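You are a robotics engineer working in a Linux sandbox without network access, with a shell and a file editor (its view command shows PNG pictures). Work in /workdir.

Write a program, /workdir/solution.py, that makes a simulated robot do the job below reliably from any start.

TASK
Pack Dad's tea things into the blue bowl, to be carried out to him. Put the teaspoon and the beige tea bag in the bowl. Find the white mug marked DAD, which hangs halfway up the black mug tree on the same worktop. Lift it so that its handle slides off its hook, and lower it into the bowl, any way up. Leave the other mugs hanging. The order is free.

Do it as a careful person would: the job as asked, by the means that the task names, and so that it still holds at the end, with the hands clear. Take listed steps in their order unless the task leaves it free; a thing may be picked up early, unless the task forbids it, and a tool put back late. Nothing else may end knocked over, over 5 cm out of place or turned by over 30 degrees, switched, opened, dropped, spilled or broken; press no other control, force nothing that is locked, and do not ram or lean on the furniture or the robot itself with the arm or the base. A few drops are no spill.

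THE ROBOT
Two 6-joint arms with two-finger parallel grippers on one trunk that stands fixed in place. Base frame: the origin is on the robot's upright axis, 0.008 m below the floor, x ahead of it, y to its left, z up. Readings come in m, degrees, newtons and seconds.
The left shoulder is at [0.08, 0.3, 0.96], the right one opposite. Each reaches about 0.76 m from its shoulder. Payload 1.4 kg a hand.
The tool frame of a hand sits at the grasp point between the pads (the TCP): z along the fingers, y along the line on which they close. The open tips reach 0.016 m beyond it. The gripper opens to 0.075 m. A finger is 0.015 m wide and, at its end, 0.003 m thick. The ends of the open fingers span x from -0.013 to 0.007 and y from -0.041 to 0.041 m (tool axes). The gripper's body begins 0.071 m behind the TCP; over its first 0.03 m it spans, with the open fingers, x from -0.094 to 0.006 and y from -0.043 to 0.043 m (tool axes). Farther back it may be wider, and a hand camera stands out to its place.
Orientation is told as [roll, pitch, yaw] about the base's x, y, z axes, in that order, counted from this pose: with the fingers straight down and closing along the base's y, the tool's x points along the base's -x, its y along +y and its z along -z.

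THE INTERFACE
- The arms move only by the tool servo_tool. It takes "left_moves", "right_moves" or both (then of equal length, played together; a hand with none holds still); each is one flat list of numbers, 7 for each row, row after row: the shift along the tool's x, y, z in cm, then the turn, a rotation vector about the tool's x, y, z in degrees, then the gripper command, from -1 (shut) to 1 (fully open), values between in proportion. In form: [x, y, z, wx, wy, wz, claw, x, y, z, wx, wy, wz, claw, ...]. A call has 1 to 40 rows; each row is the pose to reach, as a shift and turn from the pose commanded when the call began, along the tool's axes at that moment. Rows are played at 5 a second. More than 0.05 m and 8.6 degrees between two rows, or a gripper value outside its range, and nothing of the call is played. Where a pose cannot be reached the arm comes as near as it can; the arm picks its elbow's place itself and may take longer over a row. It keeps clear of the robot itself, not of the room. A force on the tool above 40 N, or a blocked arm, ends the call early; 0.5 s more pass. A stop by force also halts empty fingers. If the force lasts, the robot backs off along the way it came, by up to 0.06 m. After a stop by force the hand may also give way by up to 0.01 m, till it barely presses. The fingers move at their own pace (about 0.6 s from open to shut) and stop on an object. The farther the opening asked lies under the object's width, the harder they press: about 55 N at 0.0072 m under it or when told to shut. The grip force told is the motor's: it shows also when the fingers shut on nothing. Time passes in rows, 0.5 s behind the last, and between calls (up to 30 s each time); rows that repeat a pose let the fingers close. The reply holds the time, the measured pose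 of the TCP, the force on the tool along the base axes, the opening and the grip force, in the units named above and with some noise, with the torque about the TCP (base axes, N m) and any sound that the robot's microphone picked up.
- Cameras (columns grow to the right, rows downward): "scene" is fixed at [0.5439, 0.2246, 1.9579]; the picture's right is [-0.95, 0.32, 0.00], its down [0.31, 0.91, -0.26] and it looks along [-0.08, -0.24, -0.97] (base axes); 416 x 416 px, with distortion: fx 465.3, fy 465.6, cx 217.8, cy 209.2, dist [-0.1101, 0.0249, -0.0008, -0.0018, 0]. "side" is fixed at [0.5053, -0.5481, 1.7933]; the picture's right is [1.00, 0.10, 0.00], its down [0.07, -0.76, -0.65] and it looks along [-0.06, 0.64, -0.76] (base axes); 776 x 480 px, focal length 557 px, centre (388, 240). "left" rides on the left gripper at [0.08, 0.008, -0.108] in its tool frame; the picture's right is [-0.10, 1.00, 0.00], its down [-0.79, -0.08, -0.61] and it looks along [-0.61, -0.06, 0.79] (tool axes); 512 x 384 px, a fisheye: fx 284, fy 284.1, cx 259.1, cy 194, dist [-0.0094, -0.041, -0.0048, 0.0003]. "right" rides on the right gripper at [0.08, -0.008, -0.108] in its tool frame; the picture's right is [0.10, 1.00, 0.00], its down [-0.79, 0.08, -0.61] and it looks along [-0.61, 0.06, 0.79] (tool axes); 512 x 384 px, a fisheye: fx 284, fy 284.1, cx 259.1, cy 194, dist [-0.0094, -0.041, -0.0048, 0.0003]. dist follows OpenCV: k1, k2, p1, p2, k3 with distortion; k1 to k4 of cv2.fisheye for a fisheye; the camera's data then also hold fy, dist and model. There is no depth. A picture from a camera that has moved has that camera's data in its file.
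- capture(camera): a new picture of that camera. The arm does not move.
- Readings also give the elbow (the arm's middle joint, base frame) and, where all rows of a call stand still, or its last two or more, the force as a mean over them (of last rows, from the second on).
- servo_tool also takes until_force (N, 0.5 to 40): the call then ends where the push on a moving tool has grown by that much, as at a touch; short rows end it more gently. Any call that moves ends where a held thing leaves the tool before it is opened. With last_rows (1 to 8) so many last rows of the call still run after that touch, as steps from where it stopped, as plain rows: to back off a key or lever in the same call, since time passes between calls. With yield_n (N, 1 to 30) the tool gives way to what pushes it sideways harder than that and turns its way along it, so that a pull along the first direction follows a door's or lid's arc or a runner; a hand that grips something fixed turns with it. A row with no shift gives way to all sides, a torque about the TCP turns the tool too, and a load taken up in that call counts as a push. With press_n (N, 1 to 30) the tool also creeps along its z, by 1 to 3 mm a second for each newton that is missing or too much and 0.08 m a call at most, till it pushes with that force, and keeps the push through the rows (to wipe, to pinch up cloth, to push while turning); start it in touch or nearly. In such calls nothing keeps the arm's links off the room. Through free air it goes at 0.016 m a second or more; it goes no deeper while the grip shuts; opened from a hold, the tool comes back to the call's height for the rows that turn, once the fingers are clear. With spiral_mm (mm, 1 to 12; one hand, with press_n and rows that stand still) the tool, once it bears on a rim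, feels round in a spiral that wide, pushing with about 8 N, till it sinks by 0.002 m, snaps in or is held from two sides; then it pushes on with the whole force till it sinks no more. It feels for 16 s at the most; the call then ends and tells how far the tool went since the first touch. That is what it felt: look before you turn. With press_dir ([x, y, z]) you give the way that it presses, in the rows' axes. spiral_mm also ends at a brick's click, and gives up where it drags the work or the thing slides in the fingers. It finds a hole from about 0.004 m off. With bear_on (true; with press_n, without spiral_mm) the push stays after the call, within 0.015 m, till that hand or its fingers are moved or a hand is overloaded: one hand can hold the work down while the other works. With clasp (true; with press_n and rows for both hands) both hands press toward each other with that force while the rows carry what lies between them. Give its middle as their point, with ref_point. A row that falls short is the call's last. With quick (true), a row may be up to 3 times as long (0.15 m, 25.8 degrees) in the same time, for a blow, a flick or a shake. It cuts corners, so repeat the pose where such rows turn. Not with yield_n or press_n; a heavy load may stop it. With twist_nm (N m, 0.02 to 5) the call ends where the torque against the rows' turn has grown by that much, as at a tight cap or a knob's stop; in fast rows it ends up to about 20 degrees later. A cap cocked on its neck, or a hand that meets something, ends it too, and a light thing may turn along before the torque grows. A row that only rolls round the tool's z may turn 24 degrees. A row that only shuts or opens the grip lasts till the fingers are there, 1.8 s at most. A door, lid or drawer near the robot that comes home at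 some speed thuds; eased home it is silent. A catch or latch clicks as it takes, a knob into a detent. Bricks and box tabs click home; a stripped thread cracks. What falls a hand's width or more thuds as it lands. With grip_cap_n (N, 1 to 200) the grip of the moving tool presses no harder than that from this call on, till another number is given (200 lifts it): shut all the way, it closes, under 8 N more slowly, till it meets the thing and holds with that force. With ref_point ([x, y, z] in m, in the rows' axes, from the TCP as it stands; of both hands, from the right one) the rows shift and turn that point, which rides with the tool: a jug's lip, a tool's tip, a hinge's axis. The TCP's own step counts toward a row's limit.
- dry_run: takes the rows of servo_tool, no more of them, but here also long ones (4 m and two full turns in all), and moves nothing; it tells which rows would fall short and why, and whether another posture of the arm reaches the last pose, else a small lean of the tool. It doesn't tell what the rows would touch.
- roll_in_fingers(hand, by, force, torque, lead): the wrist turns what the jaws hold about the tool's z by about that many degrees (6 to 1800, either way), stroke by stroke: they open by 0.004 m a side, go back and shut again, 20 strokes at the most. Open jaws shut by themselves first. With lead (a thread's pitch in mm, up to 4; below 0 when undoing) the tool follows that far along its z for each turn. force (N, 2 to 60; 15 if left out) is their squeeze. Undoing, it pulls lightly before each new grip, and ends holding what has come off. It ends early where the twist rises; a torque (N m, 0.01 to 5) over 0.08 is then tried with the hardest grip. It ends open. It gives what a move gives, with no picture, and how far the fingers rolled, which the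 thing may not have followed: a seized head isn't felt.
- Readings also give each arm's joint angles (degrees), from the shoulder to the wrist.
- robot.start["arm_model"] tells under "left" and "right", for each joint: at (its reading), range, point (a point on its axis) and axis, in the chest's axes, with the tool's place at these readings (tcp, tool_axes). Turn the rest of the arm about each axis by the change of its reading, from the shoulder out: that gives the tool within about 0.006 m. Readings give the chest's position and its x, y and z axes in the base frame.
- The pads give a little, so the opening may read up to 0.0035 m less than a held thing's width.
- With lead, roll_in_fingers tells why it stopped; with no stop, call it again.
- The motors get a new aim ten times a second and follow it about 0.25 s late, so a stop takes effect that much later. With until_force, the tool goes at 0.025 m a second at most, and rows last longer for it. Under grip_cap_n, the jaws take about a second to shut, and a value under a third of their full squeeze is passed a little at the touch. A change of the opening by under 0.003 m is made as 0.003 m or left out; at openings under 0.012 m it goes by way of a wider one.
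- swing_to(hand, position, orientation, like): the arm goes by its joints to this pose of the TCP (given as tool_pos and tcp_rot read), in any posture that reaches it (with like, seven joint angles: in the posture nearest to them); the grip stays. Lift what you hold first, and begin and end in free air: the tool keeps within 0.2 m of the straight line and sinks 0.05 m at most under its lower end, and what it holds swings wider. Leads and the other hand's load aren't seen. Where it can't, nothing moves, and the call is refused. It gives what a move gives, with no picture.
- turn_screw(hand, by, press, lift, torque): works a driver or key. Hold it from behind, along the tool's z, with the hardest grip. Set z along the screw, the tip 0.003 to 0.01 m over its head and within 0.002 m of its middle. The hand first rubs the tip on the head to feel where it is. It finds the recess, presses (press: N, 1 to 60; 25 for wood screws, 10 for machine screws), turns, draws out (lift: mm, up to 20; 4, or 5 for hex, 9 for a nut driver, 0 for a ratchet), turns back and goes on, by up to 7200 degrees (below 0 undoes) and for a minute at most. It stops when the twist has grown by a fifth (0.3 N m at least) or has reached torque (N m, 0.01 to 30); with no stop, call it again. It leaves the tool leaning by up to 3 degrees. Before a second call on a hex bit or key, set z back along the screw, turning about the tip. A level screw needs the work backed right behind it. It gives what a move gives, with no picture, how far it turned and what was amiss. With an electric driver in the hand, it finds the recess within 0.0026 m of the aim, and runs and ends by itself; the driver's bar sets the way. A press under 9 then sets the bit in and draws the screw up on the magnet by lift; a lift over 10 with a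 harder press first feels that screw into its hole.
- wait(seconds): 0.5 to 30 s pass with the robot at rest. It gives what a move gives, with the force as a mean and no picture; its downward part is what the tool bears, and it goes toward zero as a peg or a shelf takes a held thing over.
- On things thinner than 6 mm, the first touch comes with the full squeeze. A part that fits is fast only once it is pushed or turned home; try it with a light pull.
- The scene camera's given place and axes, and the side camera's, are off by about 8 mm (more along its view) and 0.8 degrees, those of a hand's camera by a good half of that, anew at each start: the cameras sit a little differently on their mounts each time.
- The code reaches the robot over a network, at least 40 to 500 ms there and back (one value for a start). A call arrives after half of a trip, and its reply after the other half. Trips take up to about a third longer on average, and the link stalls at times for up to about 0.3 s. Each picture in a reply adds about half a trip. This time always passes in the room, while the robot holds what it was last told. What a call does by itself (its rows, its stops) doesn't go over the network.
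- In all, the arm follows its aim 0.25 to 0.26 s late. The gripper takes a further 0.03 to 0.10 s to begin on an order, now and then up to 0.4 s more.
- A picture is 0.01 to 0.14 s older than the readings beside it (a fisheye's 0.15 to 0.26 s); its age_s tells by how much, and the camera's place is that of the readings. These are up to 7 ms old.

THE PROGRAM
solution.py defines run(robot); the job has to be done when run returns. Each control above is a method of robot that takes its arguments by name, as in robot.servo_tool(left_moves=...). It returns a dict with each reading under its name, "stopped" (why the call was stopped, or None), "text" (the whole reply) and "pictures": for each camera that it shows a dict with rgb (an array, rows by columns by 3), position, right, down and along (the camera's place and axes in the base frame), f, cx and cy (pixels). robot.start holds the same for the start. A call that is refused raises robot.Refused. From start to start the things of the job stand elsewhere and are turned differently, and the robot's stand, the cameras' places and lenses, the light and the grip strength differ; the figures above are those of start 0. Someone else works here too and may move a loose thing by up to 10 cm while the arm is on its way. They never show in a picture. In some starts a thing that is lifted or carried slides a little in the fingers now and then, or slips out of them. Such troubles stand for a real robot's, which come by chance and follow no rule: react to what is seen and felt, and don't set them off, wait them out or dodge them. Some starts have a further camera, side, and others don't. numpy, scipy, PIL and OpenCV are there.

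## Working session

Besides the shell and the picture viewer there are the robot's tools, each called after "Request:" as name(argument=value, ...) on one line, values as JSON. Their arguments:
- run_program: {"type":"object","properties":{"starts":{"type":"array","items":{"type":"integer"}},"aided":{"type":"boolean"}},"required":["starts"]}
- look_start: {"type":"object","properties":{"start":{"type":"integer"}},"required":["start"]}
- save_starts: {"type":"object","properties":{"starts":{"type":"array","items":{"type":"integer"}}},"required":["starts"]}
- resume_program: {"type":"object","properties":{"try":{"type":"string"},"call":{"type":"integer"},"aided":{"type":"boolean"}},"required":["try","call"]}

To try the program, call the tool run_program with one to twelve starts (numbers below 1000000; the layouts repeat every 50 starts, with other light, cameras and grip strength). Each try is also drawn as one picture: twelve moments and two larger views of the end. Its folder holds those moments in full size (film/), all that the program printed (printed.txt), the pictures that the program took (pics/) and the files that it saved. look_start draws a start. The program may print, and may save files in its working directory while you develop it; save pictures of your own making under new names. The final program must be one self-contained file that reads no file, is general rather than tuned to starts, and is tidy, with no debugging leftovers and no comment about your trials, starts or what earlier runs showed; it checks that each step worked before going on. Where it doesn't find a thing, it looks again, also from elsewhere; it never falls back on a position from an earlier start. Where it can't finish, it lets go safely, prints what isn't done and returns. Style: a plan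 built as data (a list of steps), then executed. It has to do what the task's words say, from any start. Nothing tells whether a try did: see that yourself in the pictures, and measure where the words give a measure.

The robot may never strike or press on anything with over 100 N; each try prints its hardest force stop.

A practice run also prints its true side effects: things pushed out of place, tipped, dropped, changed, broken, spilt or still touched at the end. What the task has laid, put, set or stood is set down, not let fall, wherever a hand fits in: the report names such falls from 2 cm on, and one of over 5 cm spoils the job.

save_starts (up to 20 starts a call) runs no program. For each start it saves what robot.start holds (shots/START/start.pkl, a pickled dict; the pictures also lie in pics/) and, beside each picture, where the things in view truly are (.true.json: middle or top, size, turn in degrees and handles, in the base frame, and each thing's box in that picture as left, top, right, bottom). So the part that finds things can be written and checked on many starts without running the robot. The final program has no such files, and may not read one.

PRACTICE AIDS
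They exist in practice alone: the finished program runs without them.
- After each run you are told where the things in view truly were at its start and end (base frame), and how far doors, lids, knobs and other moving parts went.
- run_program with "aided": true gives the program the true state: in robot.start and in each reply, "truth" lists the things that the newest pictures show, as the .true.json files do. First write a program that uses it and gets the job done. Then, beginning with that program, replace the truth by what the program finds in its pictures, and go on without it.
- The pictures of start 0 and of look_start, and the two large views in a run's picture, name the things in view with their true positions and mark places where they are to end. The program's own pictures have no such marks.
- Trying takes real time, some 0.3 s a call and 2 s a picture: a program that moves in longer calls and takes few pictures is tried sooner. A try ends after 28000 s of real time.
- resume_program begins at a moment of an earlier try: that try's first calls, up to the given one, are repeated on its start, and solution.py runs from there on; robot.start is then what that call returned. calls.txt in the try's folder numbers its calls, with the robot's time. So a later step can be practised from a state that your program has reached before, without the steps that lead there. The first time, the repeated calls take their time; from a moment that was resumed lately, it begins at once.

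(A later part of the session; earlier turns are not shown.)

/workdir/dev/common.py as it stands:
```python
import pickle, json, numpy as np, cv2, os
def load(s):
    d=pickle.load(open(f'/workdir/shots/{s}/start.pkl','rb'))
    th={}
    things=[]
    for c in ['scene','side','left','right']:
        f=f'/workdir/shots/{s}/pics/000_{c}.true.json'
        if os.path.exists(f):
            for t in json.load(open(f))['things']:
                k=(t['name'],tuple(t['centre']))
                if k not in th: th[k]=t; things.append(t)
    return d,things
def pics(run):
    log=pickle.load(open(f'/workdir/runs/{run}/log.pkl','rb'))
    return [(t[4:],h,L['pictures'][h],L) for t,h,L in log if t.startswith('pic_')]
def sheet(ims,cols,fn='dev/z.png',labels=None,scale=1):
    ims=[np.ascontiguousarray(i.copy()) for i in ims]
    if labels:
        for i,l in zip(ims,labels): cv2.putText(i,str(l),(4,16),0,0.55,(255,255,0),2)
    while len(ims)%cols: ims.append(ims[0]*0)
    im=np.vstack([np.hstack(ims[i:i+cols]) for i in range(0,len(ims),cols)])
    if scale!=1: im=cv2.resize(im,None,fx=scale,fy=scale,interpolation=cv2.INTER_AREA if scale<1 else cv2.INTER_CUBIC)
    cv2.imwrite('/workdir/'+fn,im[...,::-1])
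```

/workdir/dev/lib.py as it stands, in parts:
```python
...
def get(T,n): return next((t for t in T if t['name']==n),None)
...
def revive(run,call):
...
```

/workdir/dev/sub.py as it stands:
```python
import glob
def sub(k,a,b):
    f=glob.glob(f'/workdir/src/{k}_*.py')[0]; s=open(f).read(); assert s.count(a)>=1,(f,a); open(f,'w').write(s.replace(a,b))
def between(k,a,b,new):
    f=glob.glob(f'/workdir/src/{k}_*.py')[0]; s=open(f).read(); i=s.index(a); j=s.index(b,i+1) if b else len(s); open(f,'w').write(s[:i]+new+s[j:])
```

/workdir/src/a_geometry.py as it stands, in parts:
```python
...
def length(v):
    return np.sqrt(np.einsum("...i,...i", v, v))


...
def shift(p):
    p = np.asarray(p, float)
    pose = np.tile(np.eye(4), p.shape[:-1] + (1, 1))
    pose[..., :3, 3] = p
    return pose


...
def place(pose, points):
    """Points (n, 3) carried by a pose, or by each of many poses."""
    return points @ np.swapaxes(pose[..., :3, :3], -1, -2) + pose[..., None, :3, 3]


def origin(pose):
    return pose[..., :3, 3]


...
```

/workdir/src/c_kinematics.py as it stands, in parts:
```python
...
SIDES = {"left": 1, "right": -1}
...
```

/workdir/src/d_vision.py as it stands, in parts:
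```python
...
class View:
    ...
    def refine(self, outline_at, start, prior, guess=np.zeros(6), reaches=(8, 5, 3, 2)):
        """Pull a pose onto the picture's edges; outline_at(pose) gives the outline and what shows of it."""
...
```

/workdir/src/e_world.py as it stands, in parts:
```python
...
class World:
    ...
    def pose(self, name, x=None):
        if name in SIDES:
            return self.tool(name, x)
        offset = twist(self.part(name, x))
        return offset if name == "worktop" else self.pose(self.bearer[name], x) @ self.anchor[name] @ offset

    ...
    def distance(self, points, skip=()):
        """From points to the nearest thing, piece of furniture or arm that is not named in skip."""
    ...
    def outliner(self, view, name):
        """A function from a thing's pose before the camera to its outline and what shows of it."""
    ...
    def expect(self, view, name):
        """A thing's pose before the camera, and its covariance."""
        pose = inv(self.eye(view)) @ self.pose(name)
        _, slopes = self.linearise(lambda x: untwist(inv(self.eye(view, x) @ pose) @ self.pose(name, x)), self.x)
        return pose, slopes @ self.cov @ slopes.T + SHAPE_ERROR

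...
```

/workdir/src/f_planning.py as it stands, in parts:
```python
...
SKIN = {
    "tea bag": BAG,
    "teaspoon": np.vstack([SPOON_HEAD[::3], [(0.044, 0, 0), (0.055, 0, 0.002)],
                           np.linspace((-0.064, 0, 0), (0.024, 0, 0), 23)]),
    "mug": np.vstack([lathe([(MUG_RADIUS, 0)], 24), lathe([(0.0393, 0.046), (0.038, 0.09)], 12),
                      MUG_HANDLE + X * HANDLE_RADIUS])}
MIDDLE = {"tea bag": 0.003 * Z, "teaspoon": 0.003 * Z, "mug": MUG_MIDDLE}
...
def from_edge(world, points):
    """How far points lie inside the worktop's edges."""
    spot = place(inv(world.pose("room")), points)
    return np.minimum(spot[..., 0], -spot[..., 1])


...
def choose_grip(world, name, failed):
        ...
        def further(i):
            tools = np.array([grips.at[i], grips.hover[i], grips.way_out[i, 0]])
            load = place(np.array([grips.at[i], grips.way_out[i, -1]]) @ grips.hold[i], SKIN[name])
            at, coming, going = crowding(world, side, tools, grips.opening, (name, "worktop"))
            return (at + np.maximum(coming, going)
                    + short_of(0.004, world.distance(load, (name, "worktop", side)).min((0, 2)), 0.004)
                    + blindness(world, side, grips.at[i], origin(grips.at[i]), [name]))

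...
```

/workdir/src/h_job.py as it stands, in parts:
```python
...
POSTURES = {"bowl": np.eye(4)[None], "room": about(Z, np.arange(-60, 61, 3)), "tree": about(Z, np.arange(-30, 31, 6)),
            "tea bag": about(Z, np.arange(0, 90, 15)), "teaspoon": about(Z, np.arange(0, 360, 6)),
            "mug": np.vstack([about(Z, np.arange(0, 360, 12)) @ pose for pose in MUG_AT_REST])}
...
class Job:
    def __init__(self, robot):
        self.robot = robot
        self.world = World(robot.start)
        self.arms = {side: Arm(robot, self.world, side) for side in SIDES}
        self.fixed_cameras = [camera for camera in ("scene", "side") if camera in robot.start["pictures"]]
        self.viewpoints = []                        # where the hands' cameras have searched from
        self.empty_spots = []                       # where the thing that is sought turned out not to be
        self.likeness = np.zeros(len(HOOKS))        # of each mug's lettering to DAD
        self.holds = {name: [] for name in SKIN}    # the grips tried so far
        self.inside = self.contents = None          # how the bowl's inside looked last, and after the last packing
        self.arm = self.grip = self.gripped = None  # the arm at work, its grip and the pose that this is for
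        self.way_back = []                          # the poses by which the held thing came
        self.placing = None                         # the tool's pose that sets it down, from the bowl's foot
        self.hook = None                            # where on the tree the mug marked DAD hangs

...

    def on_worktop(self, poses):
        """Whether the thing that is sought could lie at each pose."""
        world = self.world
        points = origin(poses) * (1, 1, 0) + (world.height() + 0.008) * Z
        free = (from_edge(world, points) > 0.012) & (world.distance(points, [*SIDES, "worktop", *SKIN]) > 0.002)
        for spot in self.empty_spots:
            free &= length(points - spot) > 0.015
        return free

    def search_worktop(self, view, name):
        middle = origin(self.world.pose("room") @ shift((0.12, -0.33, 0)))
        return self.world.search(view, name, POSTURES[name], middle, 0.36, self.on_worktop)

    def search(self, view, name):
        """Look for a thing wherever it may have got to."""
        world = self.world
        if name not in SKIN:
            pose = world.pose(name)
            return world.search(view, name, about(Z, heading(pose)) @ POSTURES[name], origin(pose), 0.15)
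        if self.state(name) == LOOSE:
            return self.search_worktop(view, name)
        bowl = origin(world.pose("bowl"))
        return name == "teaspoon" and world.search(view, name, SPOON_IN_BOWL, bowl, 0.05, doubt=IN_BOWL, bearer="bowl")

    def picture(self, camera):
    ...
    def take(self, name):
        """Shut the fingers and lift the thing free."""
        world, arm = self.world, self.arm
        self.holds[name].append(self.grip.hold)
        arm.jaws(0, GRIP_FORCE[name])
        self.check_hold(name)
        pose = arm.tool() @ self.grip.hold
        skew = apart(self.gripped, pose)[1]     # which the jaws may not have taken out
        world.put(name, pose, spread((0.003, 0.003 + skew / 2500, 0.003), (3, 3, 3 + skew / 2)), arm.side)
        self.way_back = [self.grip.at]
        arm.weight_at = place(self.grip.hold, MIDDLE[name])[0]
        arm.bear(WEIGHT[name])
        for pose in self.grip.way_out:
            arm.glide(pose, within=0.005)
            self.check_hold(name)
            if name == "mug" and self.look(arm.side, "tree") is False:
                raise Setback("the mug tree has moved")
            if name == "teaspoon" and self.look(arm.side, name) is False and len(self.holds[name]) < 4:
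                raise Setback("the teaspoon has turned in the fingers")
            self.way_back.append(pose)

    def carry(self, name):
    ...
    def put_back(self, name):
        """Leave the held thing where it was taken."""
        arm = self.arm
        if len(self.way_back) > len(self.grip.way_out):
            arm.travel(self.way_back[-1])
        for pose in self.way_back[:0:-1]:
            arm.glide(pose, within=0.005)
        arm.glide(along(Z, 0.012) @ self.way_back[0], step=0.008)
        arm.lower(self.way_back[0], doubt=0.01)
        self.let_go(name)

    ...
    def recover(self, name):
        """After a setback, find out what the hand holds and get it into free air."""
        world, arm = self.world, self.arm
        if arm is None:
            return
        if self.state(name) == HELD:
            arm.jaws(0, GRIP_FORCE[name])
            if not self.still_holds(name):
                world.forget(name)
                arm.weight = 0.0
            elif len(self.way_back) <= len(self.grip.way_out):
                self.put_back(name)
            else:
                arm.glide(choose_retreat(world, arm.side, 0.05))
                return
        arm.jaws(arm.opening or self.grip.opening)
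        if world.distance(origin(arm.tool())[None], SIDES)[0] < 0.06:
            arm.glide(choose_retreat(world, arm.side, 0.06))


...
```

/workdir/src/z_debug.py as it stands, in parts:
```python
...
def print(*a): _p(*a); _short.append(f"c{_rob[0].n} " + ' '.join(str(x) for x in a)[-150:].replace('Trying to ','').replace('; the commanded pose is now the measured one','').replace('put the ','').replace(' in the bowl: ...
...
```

```bash
cd /workdir/dev && python3 - <<'E'
from sub import *
sub('f','''world.distance(load, (name, "worktop", side)).min((0, 2)), 0.004)
''','''world.distance(load, (name, "worktop", side)).min(2), 0.004).sum(0)
''')
sub('h','''        self.way_back = []                          # the poses by which the held thing came
''','''        self.way_back, self.lifted = [], False      # the poses by which the held thing rose, and if it came free
''')
sub('h','''        self.way_back = [self.grip.at]
''','''        self.way_back, self.lifted = [self.grip.at], False
''')
sub('h','''            self.way_back.append(pose)
''','''            self.way_back = [*self.way_back, pose] if pose[2, 3] > self.grip.at[2, 3] + 0.01 else [pose]
        self.lifted = True
''')
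sub('h','''        if len(self.way_back) > len(self.grip.way_out):
''','''        if self.lifted:
''')
sub('h','''            elif len(self.way_back) <= len(self.grip.way_out):
''','''            elif not self.lifted:
''')
between('h','    def on_worktop(self, poses):','    def search(self, view, name):','''    def search_worktop(self, view, name):
        """Look for a thing wherever the worktop has room for it."""
        world = self.world

        def has_room(poses):
            middles = place(poses, MIDDLE[name][None])[..., 0, :]
            gaps = world.distance(middles + 0.005 * Z, [*SIDES, "worktop", *SKIN])
            free = (from_edge(world, middles) > 0.012) & (gaps > 0.7 * MIDDLE[name][2])
            for spot in self.empty_spots:
                free &= length(middles - spot) > 0.015
            return free

        return world.search(view, name, POSTURES[name], origin(world.pose("room") @ shift((0.12, -0.33, 0))), 0.36, has_room)

''')
E
cat > fa.py <<'E'
from lib import *
class R: pass
for run in sys.argv[1:]:
    try: S=pickle.load(open(f'/workdir/runs/{run}/states.pkl','rb')); st,log=pickle.load(open(f'/workdir/runs/{run}/log.pkl','rb'))
    except Exception: continue
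    c=max(c for c in S if log[c-1][1]['camera']=='scene'); o=[]
    for n in SKIN:
        w,v,L=revive(run,c); j=Job.__new__(Job); j.world=w; j.empty_spots=[]
        if w.bearer.get(n)=='bowl' and j.search_worktop(v,n):
            p=place(w.pose(n),MIDDLE[n])[0]; m=v.refine(w.outliner(v,n),*w.expect(v,n),reaches=(2,))
            o.append(f"{n} from bowl {(p-origin(w.pose('bowl'))).round(3)} tree {length((p-origin(w.pose('tree')))[:2]):.3f} {m.support:.2f}/{m.share:.2f}")
    if o: print(run,*o)
E
python3 fa.py $(ls ../runs | grep -E '^0(18|19|20|21|22)')
```

```text
019_start23 mug from bowl [ 0.013 -0.01   0.046] tree 0.215 0.76/0.83
019_start34 mug from bowl [0.013 0.01  0.046] tree 0.214 0.94/0.85
020_start21 mug from bowl [0.004 0.    0.046] tree 0.245 0.65/0.70
020_start24 mug from bowl [ 0.013 -0.009  0.046] tree 0.224 0.76/0.67
020_start33 mug from bowl [0.009 0.    0.046] tree 0.270 1.00/0.79
020_start41 mug from bowl [ 0.017 -0.006  0.046] tree 0.201 0.92/0.84
021_start11 mug from bowl [-0.004 -0.036  0.046] tree 0.276 0.87/0.76
021_start14 mug from bowl [0.016 0.023 0.046] tree 0.210 0.74/0.81
021_start21 mug from bowl [-0.005  0.001  0.026] tree 0.252 1.00/0.40
021_start33 mug from bowl [ 0.014 -0.003  0.046] tree 0.267 0.81/0.83
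021_start41 mug from bowl [0.005 0.014 0.046] tree 0.208 0.70/0.75
022_start124 mug from bowl [ 0.01  -0.001  0.046] tree 0.222 0.94/0.79
022_start138 mug from bowl [ 0.009 -0.016  0.046] tree 0.232 0.71/0.71
```

```bash
cd /workdir/dev && python3 - <<'E'
from sub import *
sub('h','''            free = (from_edge(world, middles) > 0.012) & (gaps > 0.7 * MIDDLE[name][2])
''','''            from_bowl = length((middles - origin(world.pose("bowl")))[..., :2])
            free = (from_edge(world, middles) > 0.012) & (from_bowl > 0.055) & (gaps > 0.7 * MIDDLE[name][2])
''')
E
python3 fa.py $(ls ../runs | grep -E '^0(1[0-9]|20|21|22)'); cat u8.py; ./par u8.py
```

```text
# whole planned packing per layout
from lib import *
for s in sys.argv[1:]:
    w=truth_world(int(s)); t=time.time(); out=s; w.put('tea bag',w.pose('bowl')@along(Z,.007),spread(.001,1),'bowl')
    for name in ('teaspoon','mug'):
        try: side,g=choose_grip(w,name,[])
        except Setback as e: out+=str(e); break
        P,c=choose_placing(w,side,name,g.hold,g.width); Q=inv(w.pose('bowl'))@P@g.hold
        out+=f" | {side[0]} w{g.width*1000:.0f} t{np.degrees(np.arccos(-g.at[2,2])):.0f} l{np.degrees(np.arcsin(g.at[2,1])):.0f} s{apart(w.pose(name),g.at@g.hold)[1]:.0f} bl{blindness(w,side,g.at,origin(g.at),[name]):.0f} Y{yaw(Q):.0f} P{np.degrees(np.arcsin(-Q[2,0])):.0f} R{np.degrees(np.arcsin(Q[2,1])):.0f}"
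        if name=='mug': out+=f" rz{(radial(place(Q,np.array([[.0185,0,.046]])))[0]*1000).round().astype(int)}"
        else: out+=f" xy{(-origin(inv(levelled(Q)))[:2]*1000).round().astype(int)} hz{place(Q,SPOON_SPINE)[1,2]*1000:.0f}"
        w.put(name,P@g.hold,spread(.001,1),'bowl')
    print(out,f"{time.time()-t:.0f}s",flush=True)
0 | r w7 t20 l0 s0 bl0 Y165 P33 R-13 xy[-32 -28] hz17 | l w12 t90 l0 s0 bl0 Y-165 P-22 R9 rz[24 75] 2s
1 | l w7 t40 l0 s6 bl0 Y150 P26 R-0 xy[-23  27] hz21 | l w12 t90 l0 s0 bl0 Y105 P-22 R-9 rz[23 75] 2s
2 | r w25 t25 l0 s30 bl0 Y-75 P26 R27 xy[-15  29] hz23 | l w12 t90 l0 s0 bl0 Y165 P-22 R-0 rz[21 74] 2s
3 | r w7 t30 l0 s0 bl0 Y105 P26 R-39 xy[-23 -29] hz21 | l w12 t90 l0 s0 bl0 Y150 P-22 R-0 rz[21 74] 1s
4 | r w7 t15 l0 s0 bl0 Y-45 P26 R27 xy[-23 -25] hz21 | l w12 t90 l0 s0 bl0 Y105 P-22 R-9 rz[24 75] 1s
5 | r w7 t20 l0 s0 bl0 Y-105 P33 R13 xy[-32  28] hz17 | l w12 t90 l0 s0 bl0 Y150 P-22 R-0 rz[24 74] 2s
6 | l w7 t50 l0 s0 bl0 Y30 P33 R-25 xy[-31 -28] hz17 | l w12 t90 l0 s0 bl0 Y150 P-22 R-0 rz[21 74] 2s
7 | r w25 t20 l0 s30 bl0 Y-150 P19 R14 xy[-15  28] hz30 | l w12 t90 l0 s0 bl0 Y120 P-22 R-0 rz[24 74] 2s
8 | r w7 t35 l0 s0 bl0 Y-165 P26 R0 xy[-23 -27] hz21 | l w12 t90 l0 s0 bl0 Y105 P-22 R-9 rz[12 77] 1s
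9 | r w7 t35 l0 s0 bl0 Y-150 P26 R0 xy[-23 -27] hz21 | l w12 t90 l0 s0 bl0 Y105 P-22 R-9 rz[ 6 77] 2s
10 | r w25 t45 l0 s15 bl0 Y180 P19 R14 xy[-31  28] hz47 | l w12 t90 l0 s0 bl0 Y105 P-22 R-0 rz[24 74] 2s
11 | r w7 t35 l0 s0 bl0 Y-150 P26 R0 xy[-23 -27] hz21 | l w12 t90 l0 s0 bl0 Y105 P-22 R-9 rz[ 6 77] 2s
12 | r w7 t20 l0 s0 bl0 Y-165 P33 R-13 xy[-32 -28] hz17 | l w12 t90 l0 s0 bl0 Y-150 P-23 R9 rz[21 75] 2s
13 | r w7 t20 l0 s0 bl0 Y-105 P33 R13 xy[-32  28] hz17 | l w12 t90 l0 s0 bl0 Y180 P-22 R-0 rz[24 74] 2s
14 | l w7 t35 l0 s0 bl0 Y-150 P26 R0 xy[-23  27] hz21 | l w12 t90 l0 s0 bl0 Y120 P-22 R-0 rz[24 74] 2s
15 | r w25 t35 l0 s15 bl0 Y105 P19 R-42 xy[-15 -29] hz28 | l w12 t90 l0 s0 bl0 Y-165 P-22 R-0 rz[24 74] 1s
16 | r w7 t20 l0 s0 bl0 Y-45 P26 R27 xy[-23 -25] hz21 | l w12 t90 l0 s0 bl0 Y105 P-22 R-9 rz[21 75] 1s
17 | r w25 t50 l-4 s30 bl0 Y-15 P19 R42 xy[-31 -25] hz49 | l w12 t90 l0 s0 bl0 Y135 P-22 R-9 rz[21 75] 2s
18 | r w25 t50 l4 s30 bl0 Y75 P33 R-25 xy[-31 -29] hz17 | l w12 t90 l0 s0 bl0 Y180 P-22 R-0 rz[24 74] 2s
19 | r w7 t40 l0 s6 bl0 Y-165 P26 R-0 xy[-23  27] hz21 | l w12 t90 l0 s0 bl0 Y120 P-22 R-0 rz[24 74] 2s
20 | r w25 t30 l0 s15 bl0 Y-60 P26 R27 xy[-23  28] hz21 | l w12 t90 l0 s0 bl0 Y180 P-22 R-0 rz[21 74] 1s
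21 | l w25 t40 l4 s0 bl5 Y120 P19 R14 xy[-31  28] hz37 | l w12 t90 l0 s0 bl0 Y-165 P-15 R19 rz[13 73] 1s
22 | r w25 t50 l8 s45 bl0 Y-165 P19 R0 xy[-23 -27] hz44 | l w12 t90 l0 s0 bl0 Y120 P-22 R-18 rz[21 76] 1s
23 | r w7 t60 l2 s18 bl0 Y15 P33 R13 xy[-32  28] hz17 | l w12 t90 l0 s0 bl0 Y-165 P-15 R19 rz[13 72] 2s
24 | r w7 t45 l2 s18 bl0 Y-30 P26 R39 xy[-23  29] hz21 | l w12 t90 l0 s0 bl0 Y-165 P-22 R-0 rz[24 74] 1s
25 | r w7 t25 l0 s0 bl0 Y-45 P26 R27 xy[-23 -25] hz21 | l w12 t90 l0 s0 bl0 Y105 P-22 R-9 rz[24 75] 1s
26 | r w7 t25 l0 s0 bl0 Y-165 P33 R-13 xy[-32 -28] hz17 | l w12 t90 l0 s0 bl0 Y-150 P-23 R9 rz[21 75] 2s
27 | r w7 t50 l0 s12 bl0 Y90 P26 R-39 xy[-15  25] hz27 | l w12 t90 l0 s0 bl0 Y180 P-22 R18 rz[12 77] 1s
28 | r w25 t45 l0 s30 bl0 Y-120 P19 R-14 xy[-31 -28] hz47 | l w12 t90 l0 s0 bl0 Y150 P-15 R-19 rz[13 73] 2s
29 | r w7 t45 l0 s6 bl0 Y105 P33 R-36 xy[-31  25] hz22 | l w12 t90 l0 s0 bl0 Y-150 P-23 R9 rz[13 76] 1s
30 | l w7 t45 l0 s12 bl0 Y-75 P33 R25 xy[-31  28] hz17 | l w12 t90 l0 s0 bl0 Y165 P-22 R-0 rz[21 74] 2s
31 | r w7 t40 l0 s6 bl0 Y-120 P26 R0 xy[-23 -27] hz21 | l w12 t90 l0 s0 bl0 Y120 P-22 R-9 rz[ 6 76] 1s
32 | r w25 t35 l0 s15 bl0 Y-150 P19 R14 xy[-31  28] hz34 | l w12 t90 l0 s0 bl0 Y105 P-22 R-0 rz[24 74] 2s
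33 | r w7 t45 l0 s0 bl0 Y105 P33 R-36 xy[-31  25] hz22 | l w12 t90 l0 s0 bl0 Y-150 P-23 R9 rz[13 76] 1s
34 | l w7 t50 l0 s0 bl0 Y-90 P33 R25 xy[-31  28] hz17 | l w12 t90 l0 s0 bl0 Y-150 P-23 R0 rz[24 74] 2s
35 | l w7 t50 l0 s0 bl0 Y-75 P26 R27 xy[-23  28] hz21 | l w12 t90 l0 s0 bl0 Y-150 P-23 R0 rz[24 74] 1s
36 | r w25 t50 l-4 s45 bl0 Y90 P26 R-27 xy[-23 -28] hz21 | l w12 t90 l0 s0 bl0 Y150 P-22 R-0 rz[21 74] 2s
37 | r w7 t25 l0 s0 bl0 Y-60 P26 R27 xy[-23 -26] hz21 | l w12 t90 l0 s0 bl0 Y180 P-22 R-9 rz[12 77] 1s
38 | r w25 t50 l-4 s45 bl0 Y-30 P26 R39 xy[-23  29] hz23 | r w12 t90 l0 s0 bl0 Y-165 P-22 R-0 rz[21 74] 1s
39 | r w7 t20 l0 s0 bl0 Y-45 P19 R42 xy[-31 -25] hz36 | l w12 t90 l0 s0 bl0 Y105 P-22 R-9 rz[21 75] 2s
40 | r w25 t30 l0 s0 bl0 Y180 P19 R-14 xy[-31 -28] hz34 | l w12 t90 l0 s0 bl0 Y-165 P-22 R9 rz[21 75] 2s
41 | l w25 t50 l0 s30 bl0 Y-90 P19 R42 xy[-15  29] hz28 | l w12 t85 l0 s0 bl0 Y165 P-22 R-0 rz[21 74] 1s
42 | r w25 t35 l0 s15 bl0 Y105 P19 R-42 xy[-15 -29] hz28 | l w12 t90 l0 s0 bl0 Y150 P-22 R-0 rz[21 74] 2s
43 | r w7 t50 l0 s0 bl0 Y-105 P19 R0 xy[-15 -27] hz28 | r w12 t90 l0 s0 bl0 Y165 P-22 R-18 rz[12 77] 2s
44 | r w7 t30 l0 s0 bl0 Y180 P33 R0 xy[-32 -27] hz17 | l w12 t90 l0 s0 bl0 Y180 P-22 R9 rz[21 76] 2s
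45 | r w7 t40 l0 s0 bl0 Y-30 P26 R39 xy[-23  29] hz21 | l w12 t90 l0 s0 bl0 Y-165 P-22 R-0 rz[21 74] 2s
46 | r w7 t40 l0 s6 bl0 Y105 P26 R-39 xy[-23 -29] hz21 | l w12 t90 l0 s0 bl0 Y-150 P-23 R0 rz[21 74] 2s
47 | r w7 t40 l0 s12 bl0 Y-30 P33 R36 xy[-31 -25] hz21 | l w12 t90 l0 s0 bl0 Y105 P-22 R-9 rz[24 75] 2s
48 | r w7 t30 l0 s0 bl0 Y-45 P26 R27 xy[-23 -26] hz21 | l w12 t90 l0 s0 bl0 Y105 P-22 R-9 rz[21 75] 1s
49 | r w7 t25 l0 s0 bl0 Y165 P33 R-13 xy[-32 -28] hz17 | l w12 t90 l0 s0 bl0 Y-150 P-23 R0 rz[24 75] 3s
```

```bash
cd /workdir && ./mk
```

```text
(no output)
```

Request:
run_program(starts=[160,128,132,107,116,119,125,139])

```text
start 160: the program ran to its end; ended at 275 s after 123 calls; force stops 0; side effects: none; picture: runs/023_start160/film.png
truly, at the start (base frame, m): teaspoon middle [0.639, -0.123, 0.913], turned 144.0 degrees; cereal bowl middle [0.545, 0.086, 0.94], turned -87.0 degrees; tea bag middle [0.57, 0.233, 0.913], turned -22.0 degrees; mug middle [0.671, 0.213, 1.101], turned 168.0 degrees; microwave stop button middle [0.661, -0.412, 0.957], slid to -0.0 (shut 0.0, open 0.002); microwave start button middle [0.663, -0.456, 0.957], slid to -0.0 (shut 0.0, open 0.002); microwave door middle [0.667, -0.194, 1.053], turned to 0.0 degrees (shut 0.0, open 100.0); microwave time dial middle [0.653, -0.434, 1.058], turned to 0.0 degrees (shut 0.0, open 330.0); mug middle [0.719, 0.271, 0.986], turned 113.0 degrees; mug middle [0.701, 0.132, 0.986], turned -127.0 degrees; mug tree middle [0.75, 0.196, 1.117], turned -87.0 degrees
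truly, at the end (base frame, m): teaspoon middle [0.555, 0.115, 0.952], turned -138.0 degrees; cereal bowl middle [0.545, 0.086, 0.94], turned -87.0 degrees; tea bag middle [0.557, 0.107, 0.929], turned -32.0 degrees; mug middle [0.525, 0.086, 0.983], turned 107.0 degrees; microwave door middle [0.667, -0.194, 1.053], turned to 0.0 degrees (shut 0.0, open 100.0); microwave time dial middle [0.653, -0.434, 1.058], turned to 0.0 degrees (shut 0.0, open 330.0)
truly, parts that move: microwave stop button slides from 0 (shut) to 2 (open) mm: -0 at the start, -0 to -0 on the way, -0 at the end; microwave start button slides from 0 (shut) to 2 (open) mm: -0 at the start, -0 to -0 on the way, -0 at the end; microwave door turns from 0 (shut) to 100 (open) degrees: 0 at the start, 0 to 0 on the way, 0 at the end; microwave time dial turns from 0 (shut) to 330 (open) degrees: 0 at the start, 0 to 0 on the way, 0 at the end; microwave turntable turns from 0 (shut) to 90 (open) degrees: 0 at the start, 0 to 0 on the way, 0 at the end; pan cupboard door turns from 0 (shut) to 108 (open) degrees: 0 at the start, 0 to 0 on the way, 0 at the end
chg0.00 gap0 bag:l t35 l0 s0 w45 chg0.28 gap-3 oon:r t45 l0 s15 w21 chg0.24 dad[0.84 0.32] mug:l t90 l0 s0 w10 gap7 chg0.91

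start 128: the program ran to its end; ended at 298 s after 149 calls; force stops 0; side effects: none; picture: runs/023_start128/film.png
truly, at the start (base frame, m): teaspoon middle [0.63, -0.037, 0.923], turned -179.0 degrees; cereal bowl middle [0.557, 0.075, 0.95], turned 94.0 degrees; tea bag middle [0.594, 0.217, 0.923], turned 114.0 degrees; mug middle [0.692, 0.22, 1.11], turned 170.0 degrees; microwave stop button middle [0.705, -0.403, 0.966], slid to -0.0 (shut 0.0, open 0.002); microwave start button middle [0.709, -0.446, 0.966], slid to -0.0 (shut 0.0, open 0.002); mug middle [0.738, 0.279, 0.995], turned 115.0 degrees; microwave door middle [0.703, -0.184, 1.063], turned to 0.0 degrees (shut 0.0, open 100.0); microwave time dial middle [0.698, -0.425, 1.068], turned to 0.0 degrees (shut 0.0, open 330.0); mug middle [0.725, 0.14, 0.995], turned -125.0 degrees; mug tree middle [0.771, 0.206, 1.127], turned -85.0 degrees
truly, at the end (base frame, m): teaspoon middle [0.561, 0.093, 0.959], turned -103.0 degrees; cereal bowl middle [0.557, 0.075, 0.95], turned 95.0 degrees; tea bag middle [0.557, 0.076, 0.93], turned 166.0 degrees; mug middle [0.574, 0.08, 1.004], turned 72.0 degrees
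truly, parts that move: microwave stop button slides from 0 (shut) to 2 (open) mm: -0 at the start, -0 to -0 on the way, -0 at the end; microwave start button slides from 0 (shut) to 2 (open) mm: -0 at the start, -0 to -0 on the way, -0 at the end; microwave door turns from 0 (shut) to 100 (open) degrees: 0 at the start, 0 to 0 on the way, 0 at the end; microwave time dial turns from 0 (shut) to 330 (open) degrees: 0 at the start, 0 to 0 on the way, 0 at the end; microwave turntable turns from 0 (shut) to 90 (open) degrees: 0 at the start, 0 to 0 on the way, 0 at the end; pan cupboard door turns from 0 (shut) to 108 (open) degrees: 0 at the start, 0 to 0 on the way, 0 at the end
c47 teaspoon: the teaspoon lies otherwise than the grip was planned for
c68 teaspoon: stopped in row 6 (right hand): the held thing left the tool
chg0.00 gap-1 bag:l t50 l-0 s0 w47 chg0.45 gap-5 gap-4 oon:r t35 l0 s15 w21 chg0.50 dad[0.84 0.27] mug:l t90 l0 s0 w10 gap12 chg0.88

start 132: the program ran to its end; ended at 205 s after 117 calls; force stops 0; side effects: none; picture: runs/023_start132/film.png
truly, at the start (base frame, m): teaspoon middle [0.579, -0.136, 0.903], turned 173.0 degrees; cereal bowl middle [0.556, -0.026, 0.931], turned 172.0 degrees; tea bag middle [0.53, 0.192, 0.903], turned -153.0 degrees; mug middle [0.721, 0.13, 1.091], turned 160.0 degrees; microwave stop button middle [0.608, -0.454, 0.947], slid to -0.0 (shut 0.0, open 0.002); microwave start button middle [0.605, -0.498, 0.947], slid to -0.0 (shut 0.0, open 0.002); microwave door middle [0.643, -0.239, 1.044], turned to 0.0 degrees (shut 0.0, open 100.0); microwave time dial middle [0.598, -0.476, 1.048], turned to 0.0 degrees (shut 0.0, open 330.0); mug middle [0.776, 0.181, 0.976], turned 105.0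 degrees; mug middle [0.74, 0.046, 0.976], turned -135.0 degrees
truly, at the end (base frame, m): teaspoon middle [0.586, -0.011, 0.945], turned 169.0 degrees; cereal bowl middle [0.555, -0.026, 0.931], turned 170.0 degrees; tea bag middle [0.556, -0.025, 0.91], turned 147.0 degrees; mug middle [0.54, -0.032, 0.975], turned 92.0 degrees; microwave door middle [0.643, -0.239, 1.044], turned to 0.0 degrees (shut 0.0, open 100.0); microwave time dial middle [0.598, -0.476, 1.048], turned to 0.0 degrees (shut 0.0, open 330.0); microwave stop button middle [0.608, -0.454, 0.947], slid to -0.0 (shut 0.0, open 0.002)
truly, parts that move: microwave stop button slides from 0 (shut) to 2 (open) mm: -0 at the start, -0 to -0 on the way, -0 at the end; microwave start button slides from 0 (shut) to 2 (open) mm: -0 at the start, -0 to -0 on the way, -0 at the end; microwave door turns from 0 (shut) to 100 (open) degrees: 0 at the start, 0 to 0 on the way, 0 at the end; microwave time dial turns from 0 (shut) to 330 (open) degrees: 0 at the start, 0 to 0 on the way, 0 at the end; microwave turntable turns from 0 (shut) to 90 (open) degrees: 0 at the start, 0 to 0 on the way, 0 at the end; pan cupboard door turns from 0 (shut) to 108 (open) degrees: 0 at the start, 0 to 0 on the way, 0 at the end
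chg0.00 gap-0 bag:l t20 l0 s0 w45 chg0.44 gap-4 oon:r t35 l4 s30 w21 chg0.35 dad[0.74 0.  ] mug:l t91 l0 s0 w10 gap1 chg0.91

start 107: the program ran to its end; ended at 214 s after 120 calls; force stops 0; side effects: none; picture: runs/023_start107/film.png
truly, at the start (base frame, m): teaspoon middle [0.599, -0.217, 0.91], turned 152.0 degrees; cereal bowl middle [0.552, -0.061, 0.937], turned -89.0 degrees; tea bag middle [0.6, 0.072, 0.91], turned -95.0 degrees; mug middle [0.681, 0.063, 1.097], turned 166.0 degrees; microwave door middle [0.668, -0.389, 1.05], turned to 0.0 degrees (shut 0.0, open 100.0); mug middle [0.73, 0.119, 0.982], turned 111.0 degrees; microwave stop button middle [0.656, -0.607, 0.953], slid to -0.0 (shut 0.0, open 0.002); pan cupboard door middle [0.508, -0.194, 0.505], turned to 0.0 degrees (shut 0.0, open 108.0); microwave start button middle [0.657, -0.651, 0.953], slid to -0.0 (shut 0.0, open 0.002); mug middle [0.709, -0.019, 0.982], turned -129.0 degrees; microwave time dial middle [0.648, -0.629, 1.055], turned to 0.0 degrees (shut 0.0, open 330.0); mug tree middle [0.759, 0.044, 1.113], turned -89.0 degrees
truly, at the end (base frame, m): teaspoon middle [0.574, -0.045, 0.949], turned -111.0 degrees; cereal bowl middle [0.552, -0.061, 0.937], turned -88.0 degrees; tea bag middle [0.553, -0.06, 0.917], turned -120.0 degrees; mug middle [0.528, -0.057, 0.98], turned 101.0 degrees; microwave door middle [0.668, -0.389, 1.05], turned to 0.0 degrees (shut 0.0, open 100.0)
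truly, parts that move: microwave door turns from 0 (shut) to 100 (open) degrees: 0 at the start, 0 to 0 on the way, 0 at the end; microwave stop button slides from 0 (shut) to 2 (open) mm: -0 at the start, -0 to -0 on the way, -0 at the end; pan cupboard door turns from 0 (shut) to 108 (open) degrees: 0 at the start, 0 to 0 on the way, 0 at the end; microwave start button slides from 0 (shut) to 2 (open) mm: -0 at the start, -0 to -0 on the way, -0 at the end; microwave time dial turns from 0 (shut) to 330 (open) degrees: 0 at the start, 0 to 0 on the way, 0 at the end; microwave turntable turns from 0 (shut) to 90 (open) degrees: 0 at the start, 0 to 0 on the way, 0 at the end
chg0.00 gap-1 bag:l t45 l0 s5 w47 chg0.57 gap-1 oon:r t20 l0 s30 w21 chg0.36 dad[0.66 0.  ] mug:l t90 l0 s0 w10 gap3 chg0.91

start 116: the program ran to its end; ended at 306 s after 143 calls; force stops 0; side effects: none; picture: runs/023_start116/film.png
truly, at the start (base frame, m): teaspoon middle [0.502, -0.229, 0.921], turned 29.0 degrees; cereal bowl middle [0.516, 0.013, 0.948], turned -84.0 degrees; tea bag middle [0.572, 0.162, 0.921], turned -55.0 degrees; mug middle [0.668, 0.089, 1.109], turned 161.0 degrees; microwave stop button middle [0.591, -0.464, 0.965], slid to -0.0 (shut 0.0, open 0.002); microwave start button middle [0.588, -0.508, 0.965], slid to -0.0 (shut 0.0, open 0.002); microwave door middle [0.622, -0.248, 1.061], turned to 0.0 degrees (shut 0.0, open 100.0); microwave time dial middle [0.58, -0.485, 1.066], turned to 0.0 degrees (shut 0.0, open 330.0); mug middle [0.722, 0.14, 0.994], turned 106.0 degrees; mug tree middle [0.744, 0.063, 1.125], turned -94.0 degrees; mug middle [0.689, 0.004, 0.994], turned -134.0 degrees
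truly, at the end (base frame, m): teaspoon middle [0.529, 0.049, 0.965], turned -57.0 degrees; cereal bowl middle [0.516, 0.012, 0.948], turned -84.0 degrees; tea bag middle [0.516, 0.012, 0.928], turned -28.0 degrees; mug middle [0.498, -0.002, 0.996], turned -161.0 degrees; microwave door middle [0.622, -0.248, 1.061], turned to 0.0 degrees (shut 0.0, open 100.0); microwave time dial middle [0.58, -0.485, 1.066], turned to 0.0 degrees (shut 0.0, open 330.0); microwave stop button middle [0.591, -0.464, 0.965], slid to -0.0 (shut 0.0, open 0.002); microwave start button middle [0.588, -0.508, 0.965], slid to -0.0 (shut 0.0, open 0.002)
truly, parts that move: microwave stop button slides from 0 (shut) to 2 (open) mm: -0 at the start, -0 to -0 on the way, -0 at the end; microwave start button slides from 0 (shut) to 2 (open) mm: -0 at the start, -0 to -0 on the way, -0 at the end; microwave door turns from 0 (shut) to 100 (open) degrees: 0 at the start, 0 to 0 on the way, 0 at the end; microwave time dial turns from 0 (shut) to 330 (open) degrees: 0 at the start, 0 to 0 on the way, 0 at the end; microwave turntable turns from 0 (shut) to 90 (open) degrees: 0 at the start, 0 to 0 on the way, 0 at the end; pan cupboard door turns from 0 (shut) to 108 (open) degrees: 0 at the start, 0 to 0 on the way, 0 at the end
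c59 teaspoon: stopped in row 8 (right hand): the held thing left the tool
chg0.00 gap-2 bag:l t30 l-0 s0 w43 chg0.48 gap-3 gap-2 oon:r t20 l-0 s0 w21 chg0.72 dad[0.82 0.  ] mug:l t91 l-0 s0 w10 gap5 chg0.90

start 119: the program ran to its end; ended at 249 s after 119 calls; force stops 0; side effects: none; picture: runs/023_start119/film.png
truly, at the start (base frame, m): teaspoon middle [0.594, -0.045, 0.919], turned 172.0 degrees; cereal bowl middle [0.558, 0.098, 0.946], turned 104.0 degrees; tea bag middle [0.607, 0.264, 0.919], turned -87.0 degrees; mug middle [0.707, 0.257, 1.106], turned 166.0 degrees; microwave stop button middle [0.679, -0.396, 0.962], slid to -0.0 (shut 0.0, open 0.002); microwave start button middle [0.68, -0.44, 0.962], slid to -0.0 (shut 0.0, open 0.002); microwave time dial middle [0.671, -0.418, 1.064], turned to 0.0 degrees (shut 0.0, open 330.0); microwave door middle [0.692, -0.178, 1.059], turned to 0.0 degrees (shut 0.0, open 100.0); mug middle [0.735, 0.175, 0.991], turned -129.0 degrees; mug middle [0.757, 0.313, 0.991], turned 111.0 degrees; mug tree middle [0.785, 0.238, 1.122], turned -89.0 degrees; bakeware cupboard door middle [0.543, -0.503, 0.514], turned to 0.0 degrees (shut 0.0, open 108.0)
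truly, at the end (base frame, m): teaspoon middle [0.574, 0.135, 0.963], turned -163.0 degrees; cereal bowl middle [0.558, 0.098, 0.946], turned 104.0 degrees; tea bag middle [0.559, 0.098, 0.926], turned -111.0 degrees; mug middle [0.557, 0.081, 0.988], turned -149.0 degrees; microwave door middle [0.692, -0.178, 1.059], turned to 0.0 degrees (shut 0.0, open 100.0)
truly, parts that move: microwave stop button slides from 0 (shut) to 2 (open) mm: -0 at the start, -0 to -0 on the way, -0 at the end; microwave start button slides from 0 (shut) to 2 (open) mm: -0 at the start, -0 to -0 on the way, -0 at the end; microwave time dial turns from 0 (shut) to 330 (open) degrees: 0 at the start, 0 to 0 on the way, 0 at the end; microwave door turns from 0 (shut) to 100 (open) degrees: 0 at the start, 0 to 0 on the way, 0 at the end; bakeware cupboard door turns from 0 (shut) to 108 (open) degrees: 0 at the start, 0 to 0 on the way, 0 at the end; microwave turntable turns from 0 (shut) to 90 (open) degrees: 0 at the start, 0 to 0 on the way, 0 at the end; pan cupboard door turns from 0 (shut) to 108 (open) degrees: 0 at the start, 0 to 0 on the way, 0 at the end
chg0.00 gap-0 bag:l t30 l0 s0 w45 chg0.49 gap-2 oon:r t40 l0 s6 w6 chg0.46 dad[0.79 0.  ] mug:l t90 l0 s0 w10 gap4 chg0.87

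start 125: the program ran to its end; ended at 217 s after 116 calls; force stops 0; side effects: none; picture: runs/023_start125/film.png
truly, at the start (base frame, m): teaspoon middle [0.533, -0.26, 0.906], turned 73.0 degrees; cereal bowl middle [0.562, -0.025, 0.933], turned -177.0 degrees; tea bag middle [0.598, 0.143, 0.906], turned 119.0 degrees; mug middle [0.72, 0.105, 1.094], turned 159.0 degrees; microwave door middle [0.65, -0.317, 1.046], turned to 0.0 degrees (shut 0.0, open 100.0); microwave stop button middle [0.611, -0.532, 0.95], slid to -0.0 (shut 0.0, open 0.002); microwave start button middle [0.606, -0.575, 0.95], slid to -0.0 (shut 0.0, open 0.002); microwave time dial middle [0.6, -0.553, 1.051], turned to 0.0 degrees (shut 0.0, open 330.0); mug middle [0.775, 0.154, 0.979], turned 104.0 degrees; microwave turntable middle [0.824, -0.344, 0.951], turned to 0.0 degrees (shut 0.0, open 90.0); pan cupboard door middle [0.517, -0.103, 0.502], turned to 0.0 degrees (shut 0.0, open 108.0)
truly, at the end (base frame, m): teaspoon middle [0.546, -0.057, 0.948], turned 100.0 degrees; cereal bowl middle [0.562, -0.025, 0.933], turned -177.0 degrees; tea bag middle [0.561, -0.026, 0.913], turned 57.0 degrees; mug middle [0.558, -0.003, 0.975], turned 179.0 degrees; microwave door middle [0.65, -0.317, 1.046], turned to 0.0 degrees (shut 0.0, open 100.0)
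truly, parts that move: microwave door turns from 0 (shut) to 100 (open) degrees: 0 at the start, 0 to 0 on the way, 0 at the end; microwave stop button slides from 0 (shut) to 2 (open) mm: -0 at the start, -0 to -0 on the way, -0 at the end; microwave start button slides from 0 (shut) to 2 (open) mm: -0 at the start, -0 to -0 on the way, -0 at the end; microwave time dial turns from 0 (shut) to 330 (open) degrees: 0 at the start, 0 to 0 on the way, 0 at the end; microwave turntable turns from 0 (shut) to 90 (open) degrees: 0 at the start, 0 to 0 on the way, 0 at the end; pan cupboard door turns from 0 (shut) to 108 (open) degrees: 0 at the start, 0 to 0 on the way, 0 at the end
chg0.00 gap0 bag:l t40 l0 s0 w45 chg0.57 gap-8 oon:r t25 l0 s0 w6 chg0.62 dad[0.74 0.  ] mug:l t90 l-0 s0 w10 gap2 chg0.92

start 139: the program ran to its end; ended at 268 s after 119 calls; force stops 0; side effects: none; picture: runs/023_start139/film.png
truly, at the start (base frame, m): teaspoon middle [0.498, -0.104, 0.912], turned 58.0 degrees; cereal bowl middle [0.538, 0.164, 0.939], turned -87.0 degrees; tea bag middle [0.545, 0.301, 0.912], turned 1.0 degrees; mug middle [0.664, 0.291, 1.099], turned 168.0 degrees; microwave stop button middle [0.655, -0.345, 0.955], slid to -0.0 (shut 0.0, open 0.002); microwave start button middle [0.657, -0.389, 0.955], slid to -0.0 (shut 0.0, open 0.002); microwave time dial middle [0.647, -0.368, 1.057], turned to 0.0 degrees (shut 0.0, open 330.0); microwave door middle [0.66, -0.127, 1.052], turned to 0.0 degrees (shut 0.0, open 100.0); mug middle [0.694, 0.21, 0.984], turned -127.0 degrees; mug middle [0.711, 0.348, 0.984], turned 113.0 degrees; bakeware cupboard door middle [0.521, -0.457, 0.507], turned to 0.0 degrees (shut 0.0, open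 108.0); mug tree middle [0.742, 0.274, 1.116], turned -87.0 degrees
truly, at the end (base frame, m): teaspoon middle [0.543, 0.131, 0.952], turned 114.0 degrees; cereal bowl middle [0.538, 0.164, 0.939], turned -87.0 degrees; tea bag middle [0.556, 0.15, 0.927], turned -38.0 degrees; mug middle [0.524, 0.177, 0.991], turned 148.0 degrees; microwave time dial middle [0.647, -0.368, 1.057], turned to 0.0 degrees (shut 0.0, open 330.0); microwave door middle [0.66, -0.127, 1.052], turned to 0.0 degrees (shut 0.0, open 100.0); microwave stop button middle [0.655, -0.345, 0.955], slid to -0.0 (shut 0.0, open 0.002)
truly, parts that move: microwave stop button slides from 0 (shut) to 2 (open) mm: -0 at the start, -0 to -0 on the way, -0 at the end; microwave start button slides from 0 (shut) to 2 (open) mm: -0 at the start, -0 to -0 on the way, -0 at the end; microwave time dial turns from 0 (shut) to 330 (open) degrees: 0 at the start, 0 to 0 on the way, 0 at the end; microwave door turns from 0 (shut) to 100 (open) degrees: 0 at the start, 0 to 0 on the way, 0 at the end; bakeware cupboard door turns from 0 (shut) to 108 (open) degrees: 0 at the start, 0 to 0 on the way, 0 at the end; microwave turntable turns from 0 (shut) to 90 (open) degrees: 0 at the start, 0 to 0 on the way, 0 at the end; pan cupboard door turns from 0 (shut) to 108 (open) degrees: 0 at the start, 0 to 0 on the way, 0 at the end
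chg0.00 gap0 bag:l t40 l0 s0 w47 chg0.81 gap-0 oon:r t20 l-0 s0 w7 chg0.61 dad[0.61 0.33] mug:l t90 l0 s0 w10 gap5 chg0.92
```

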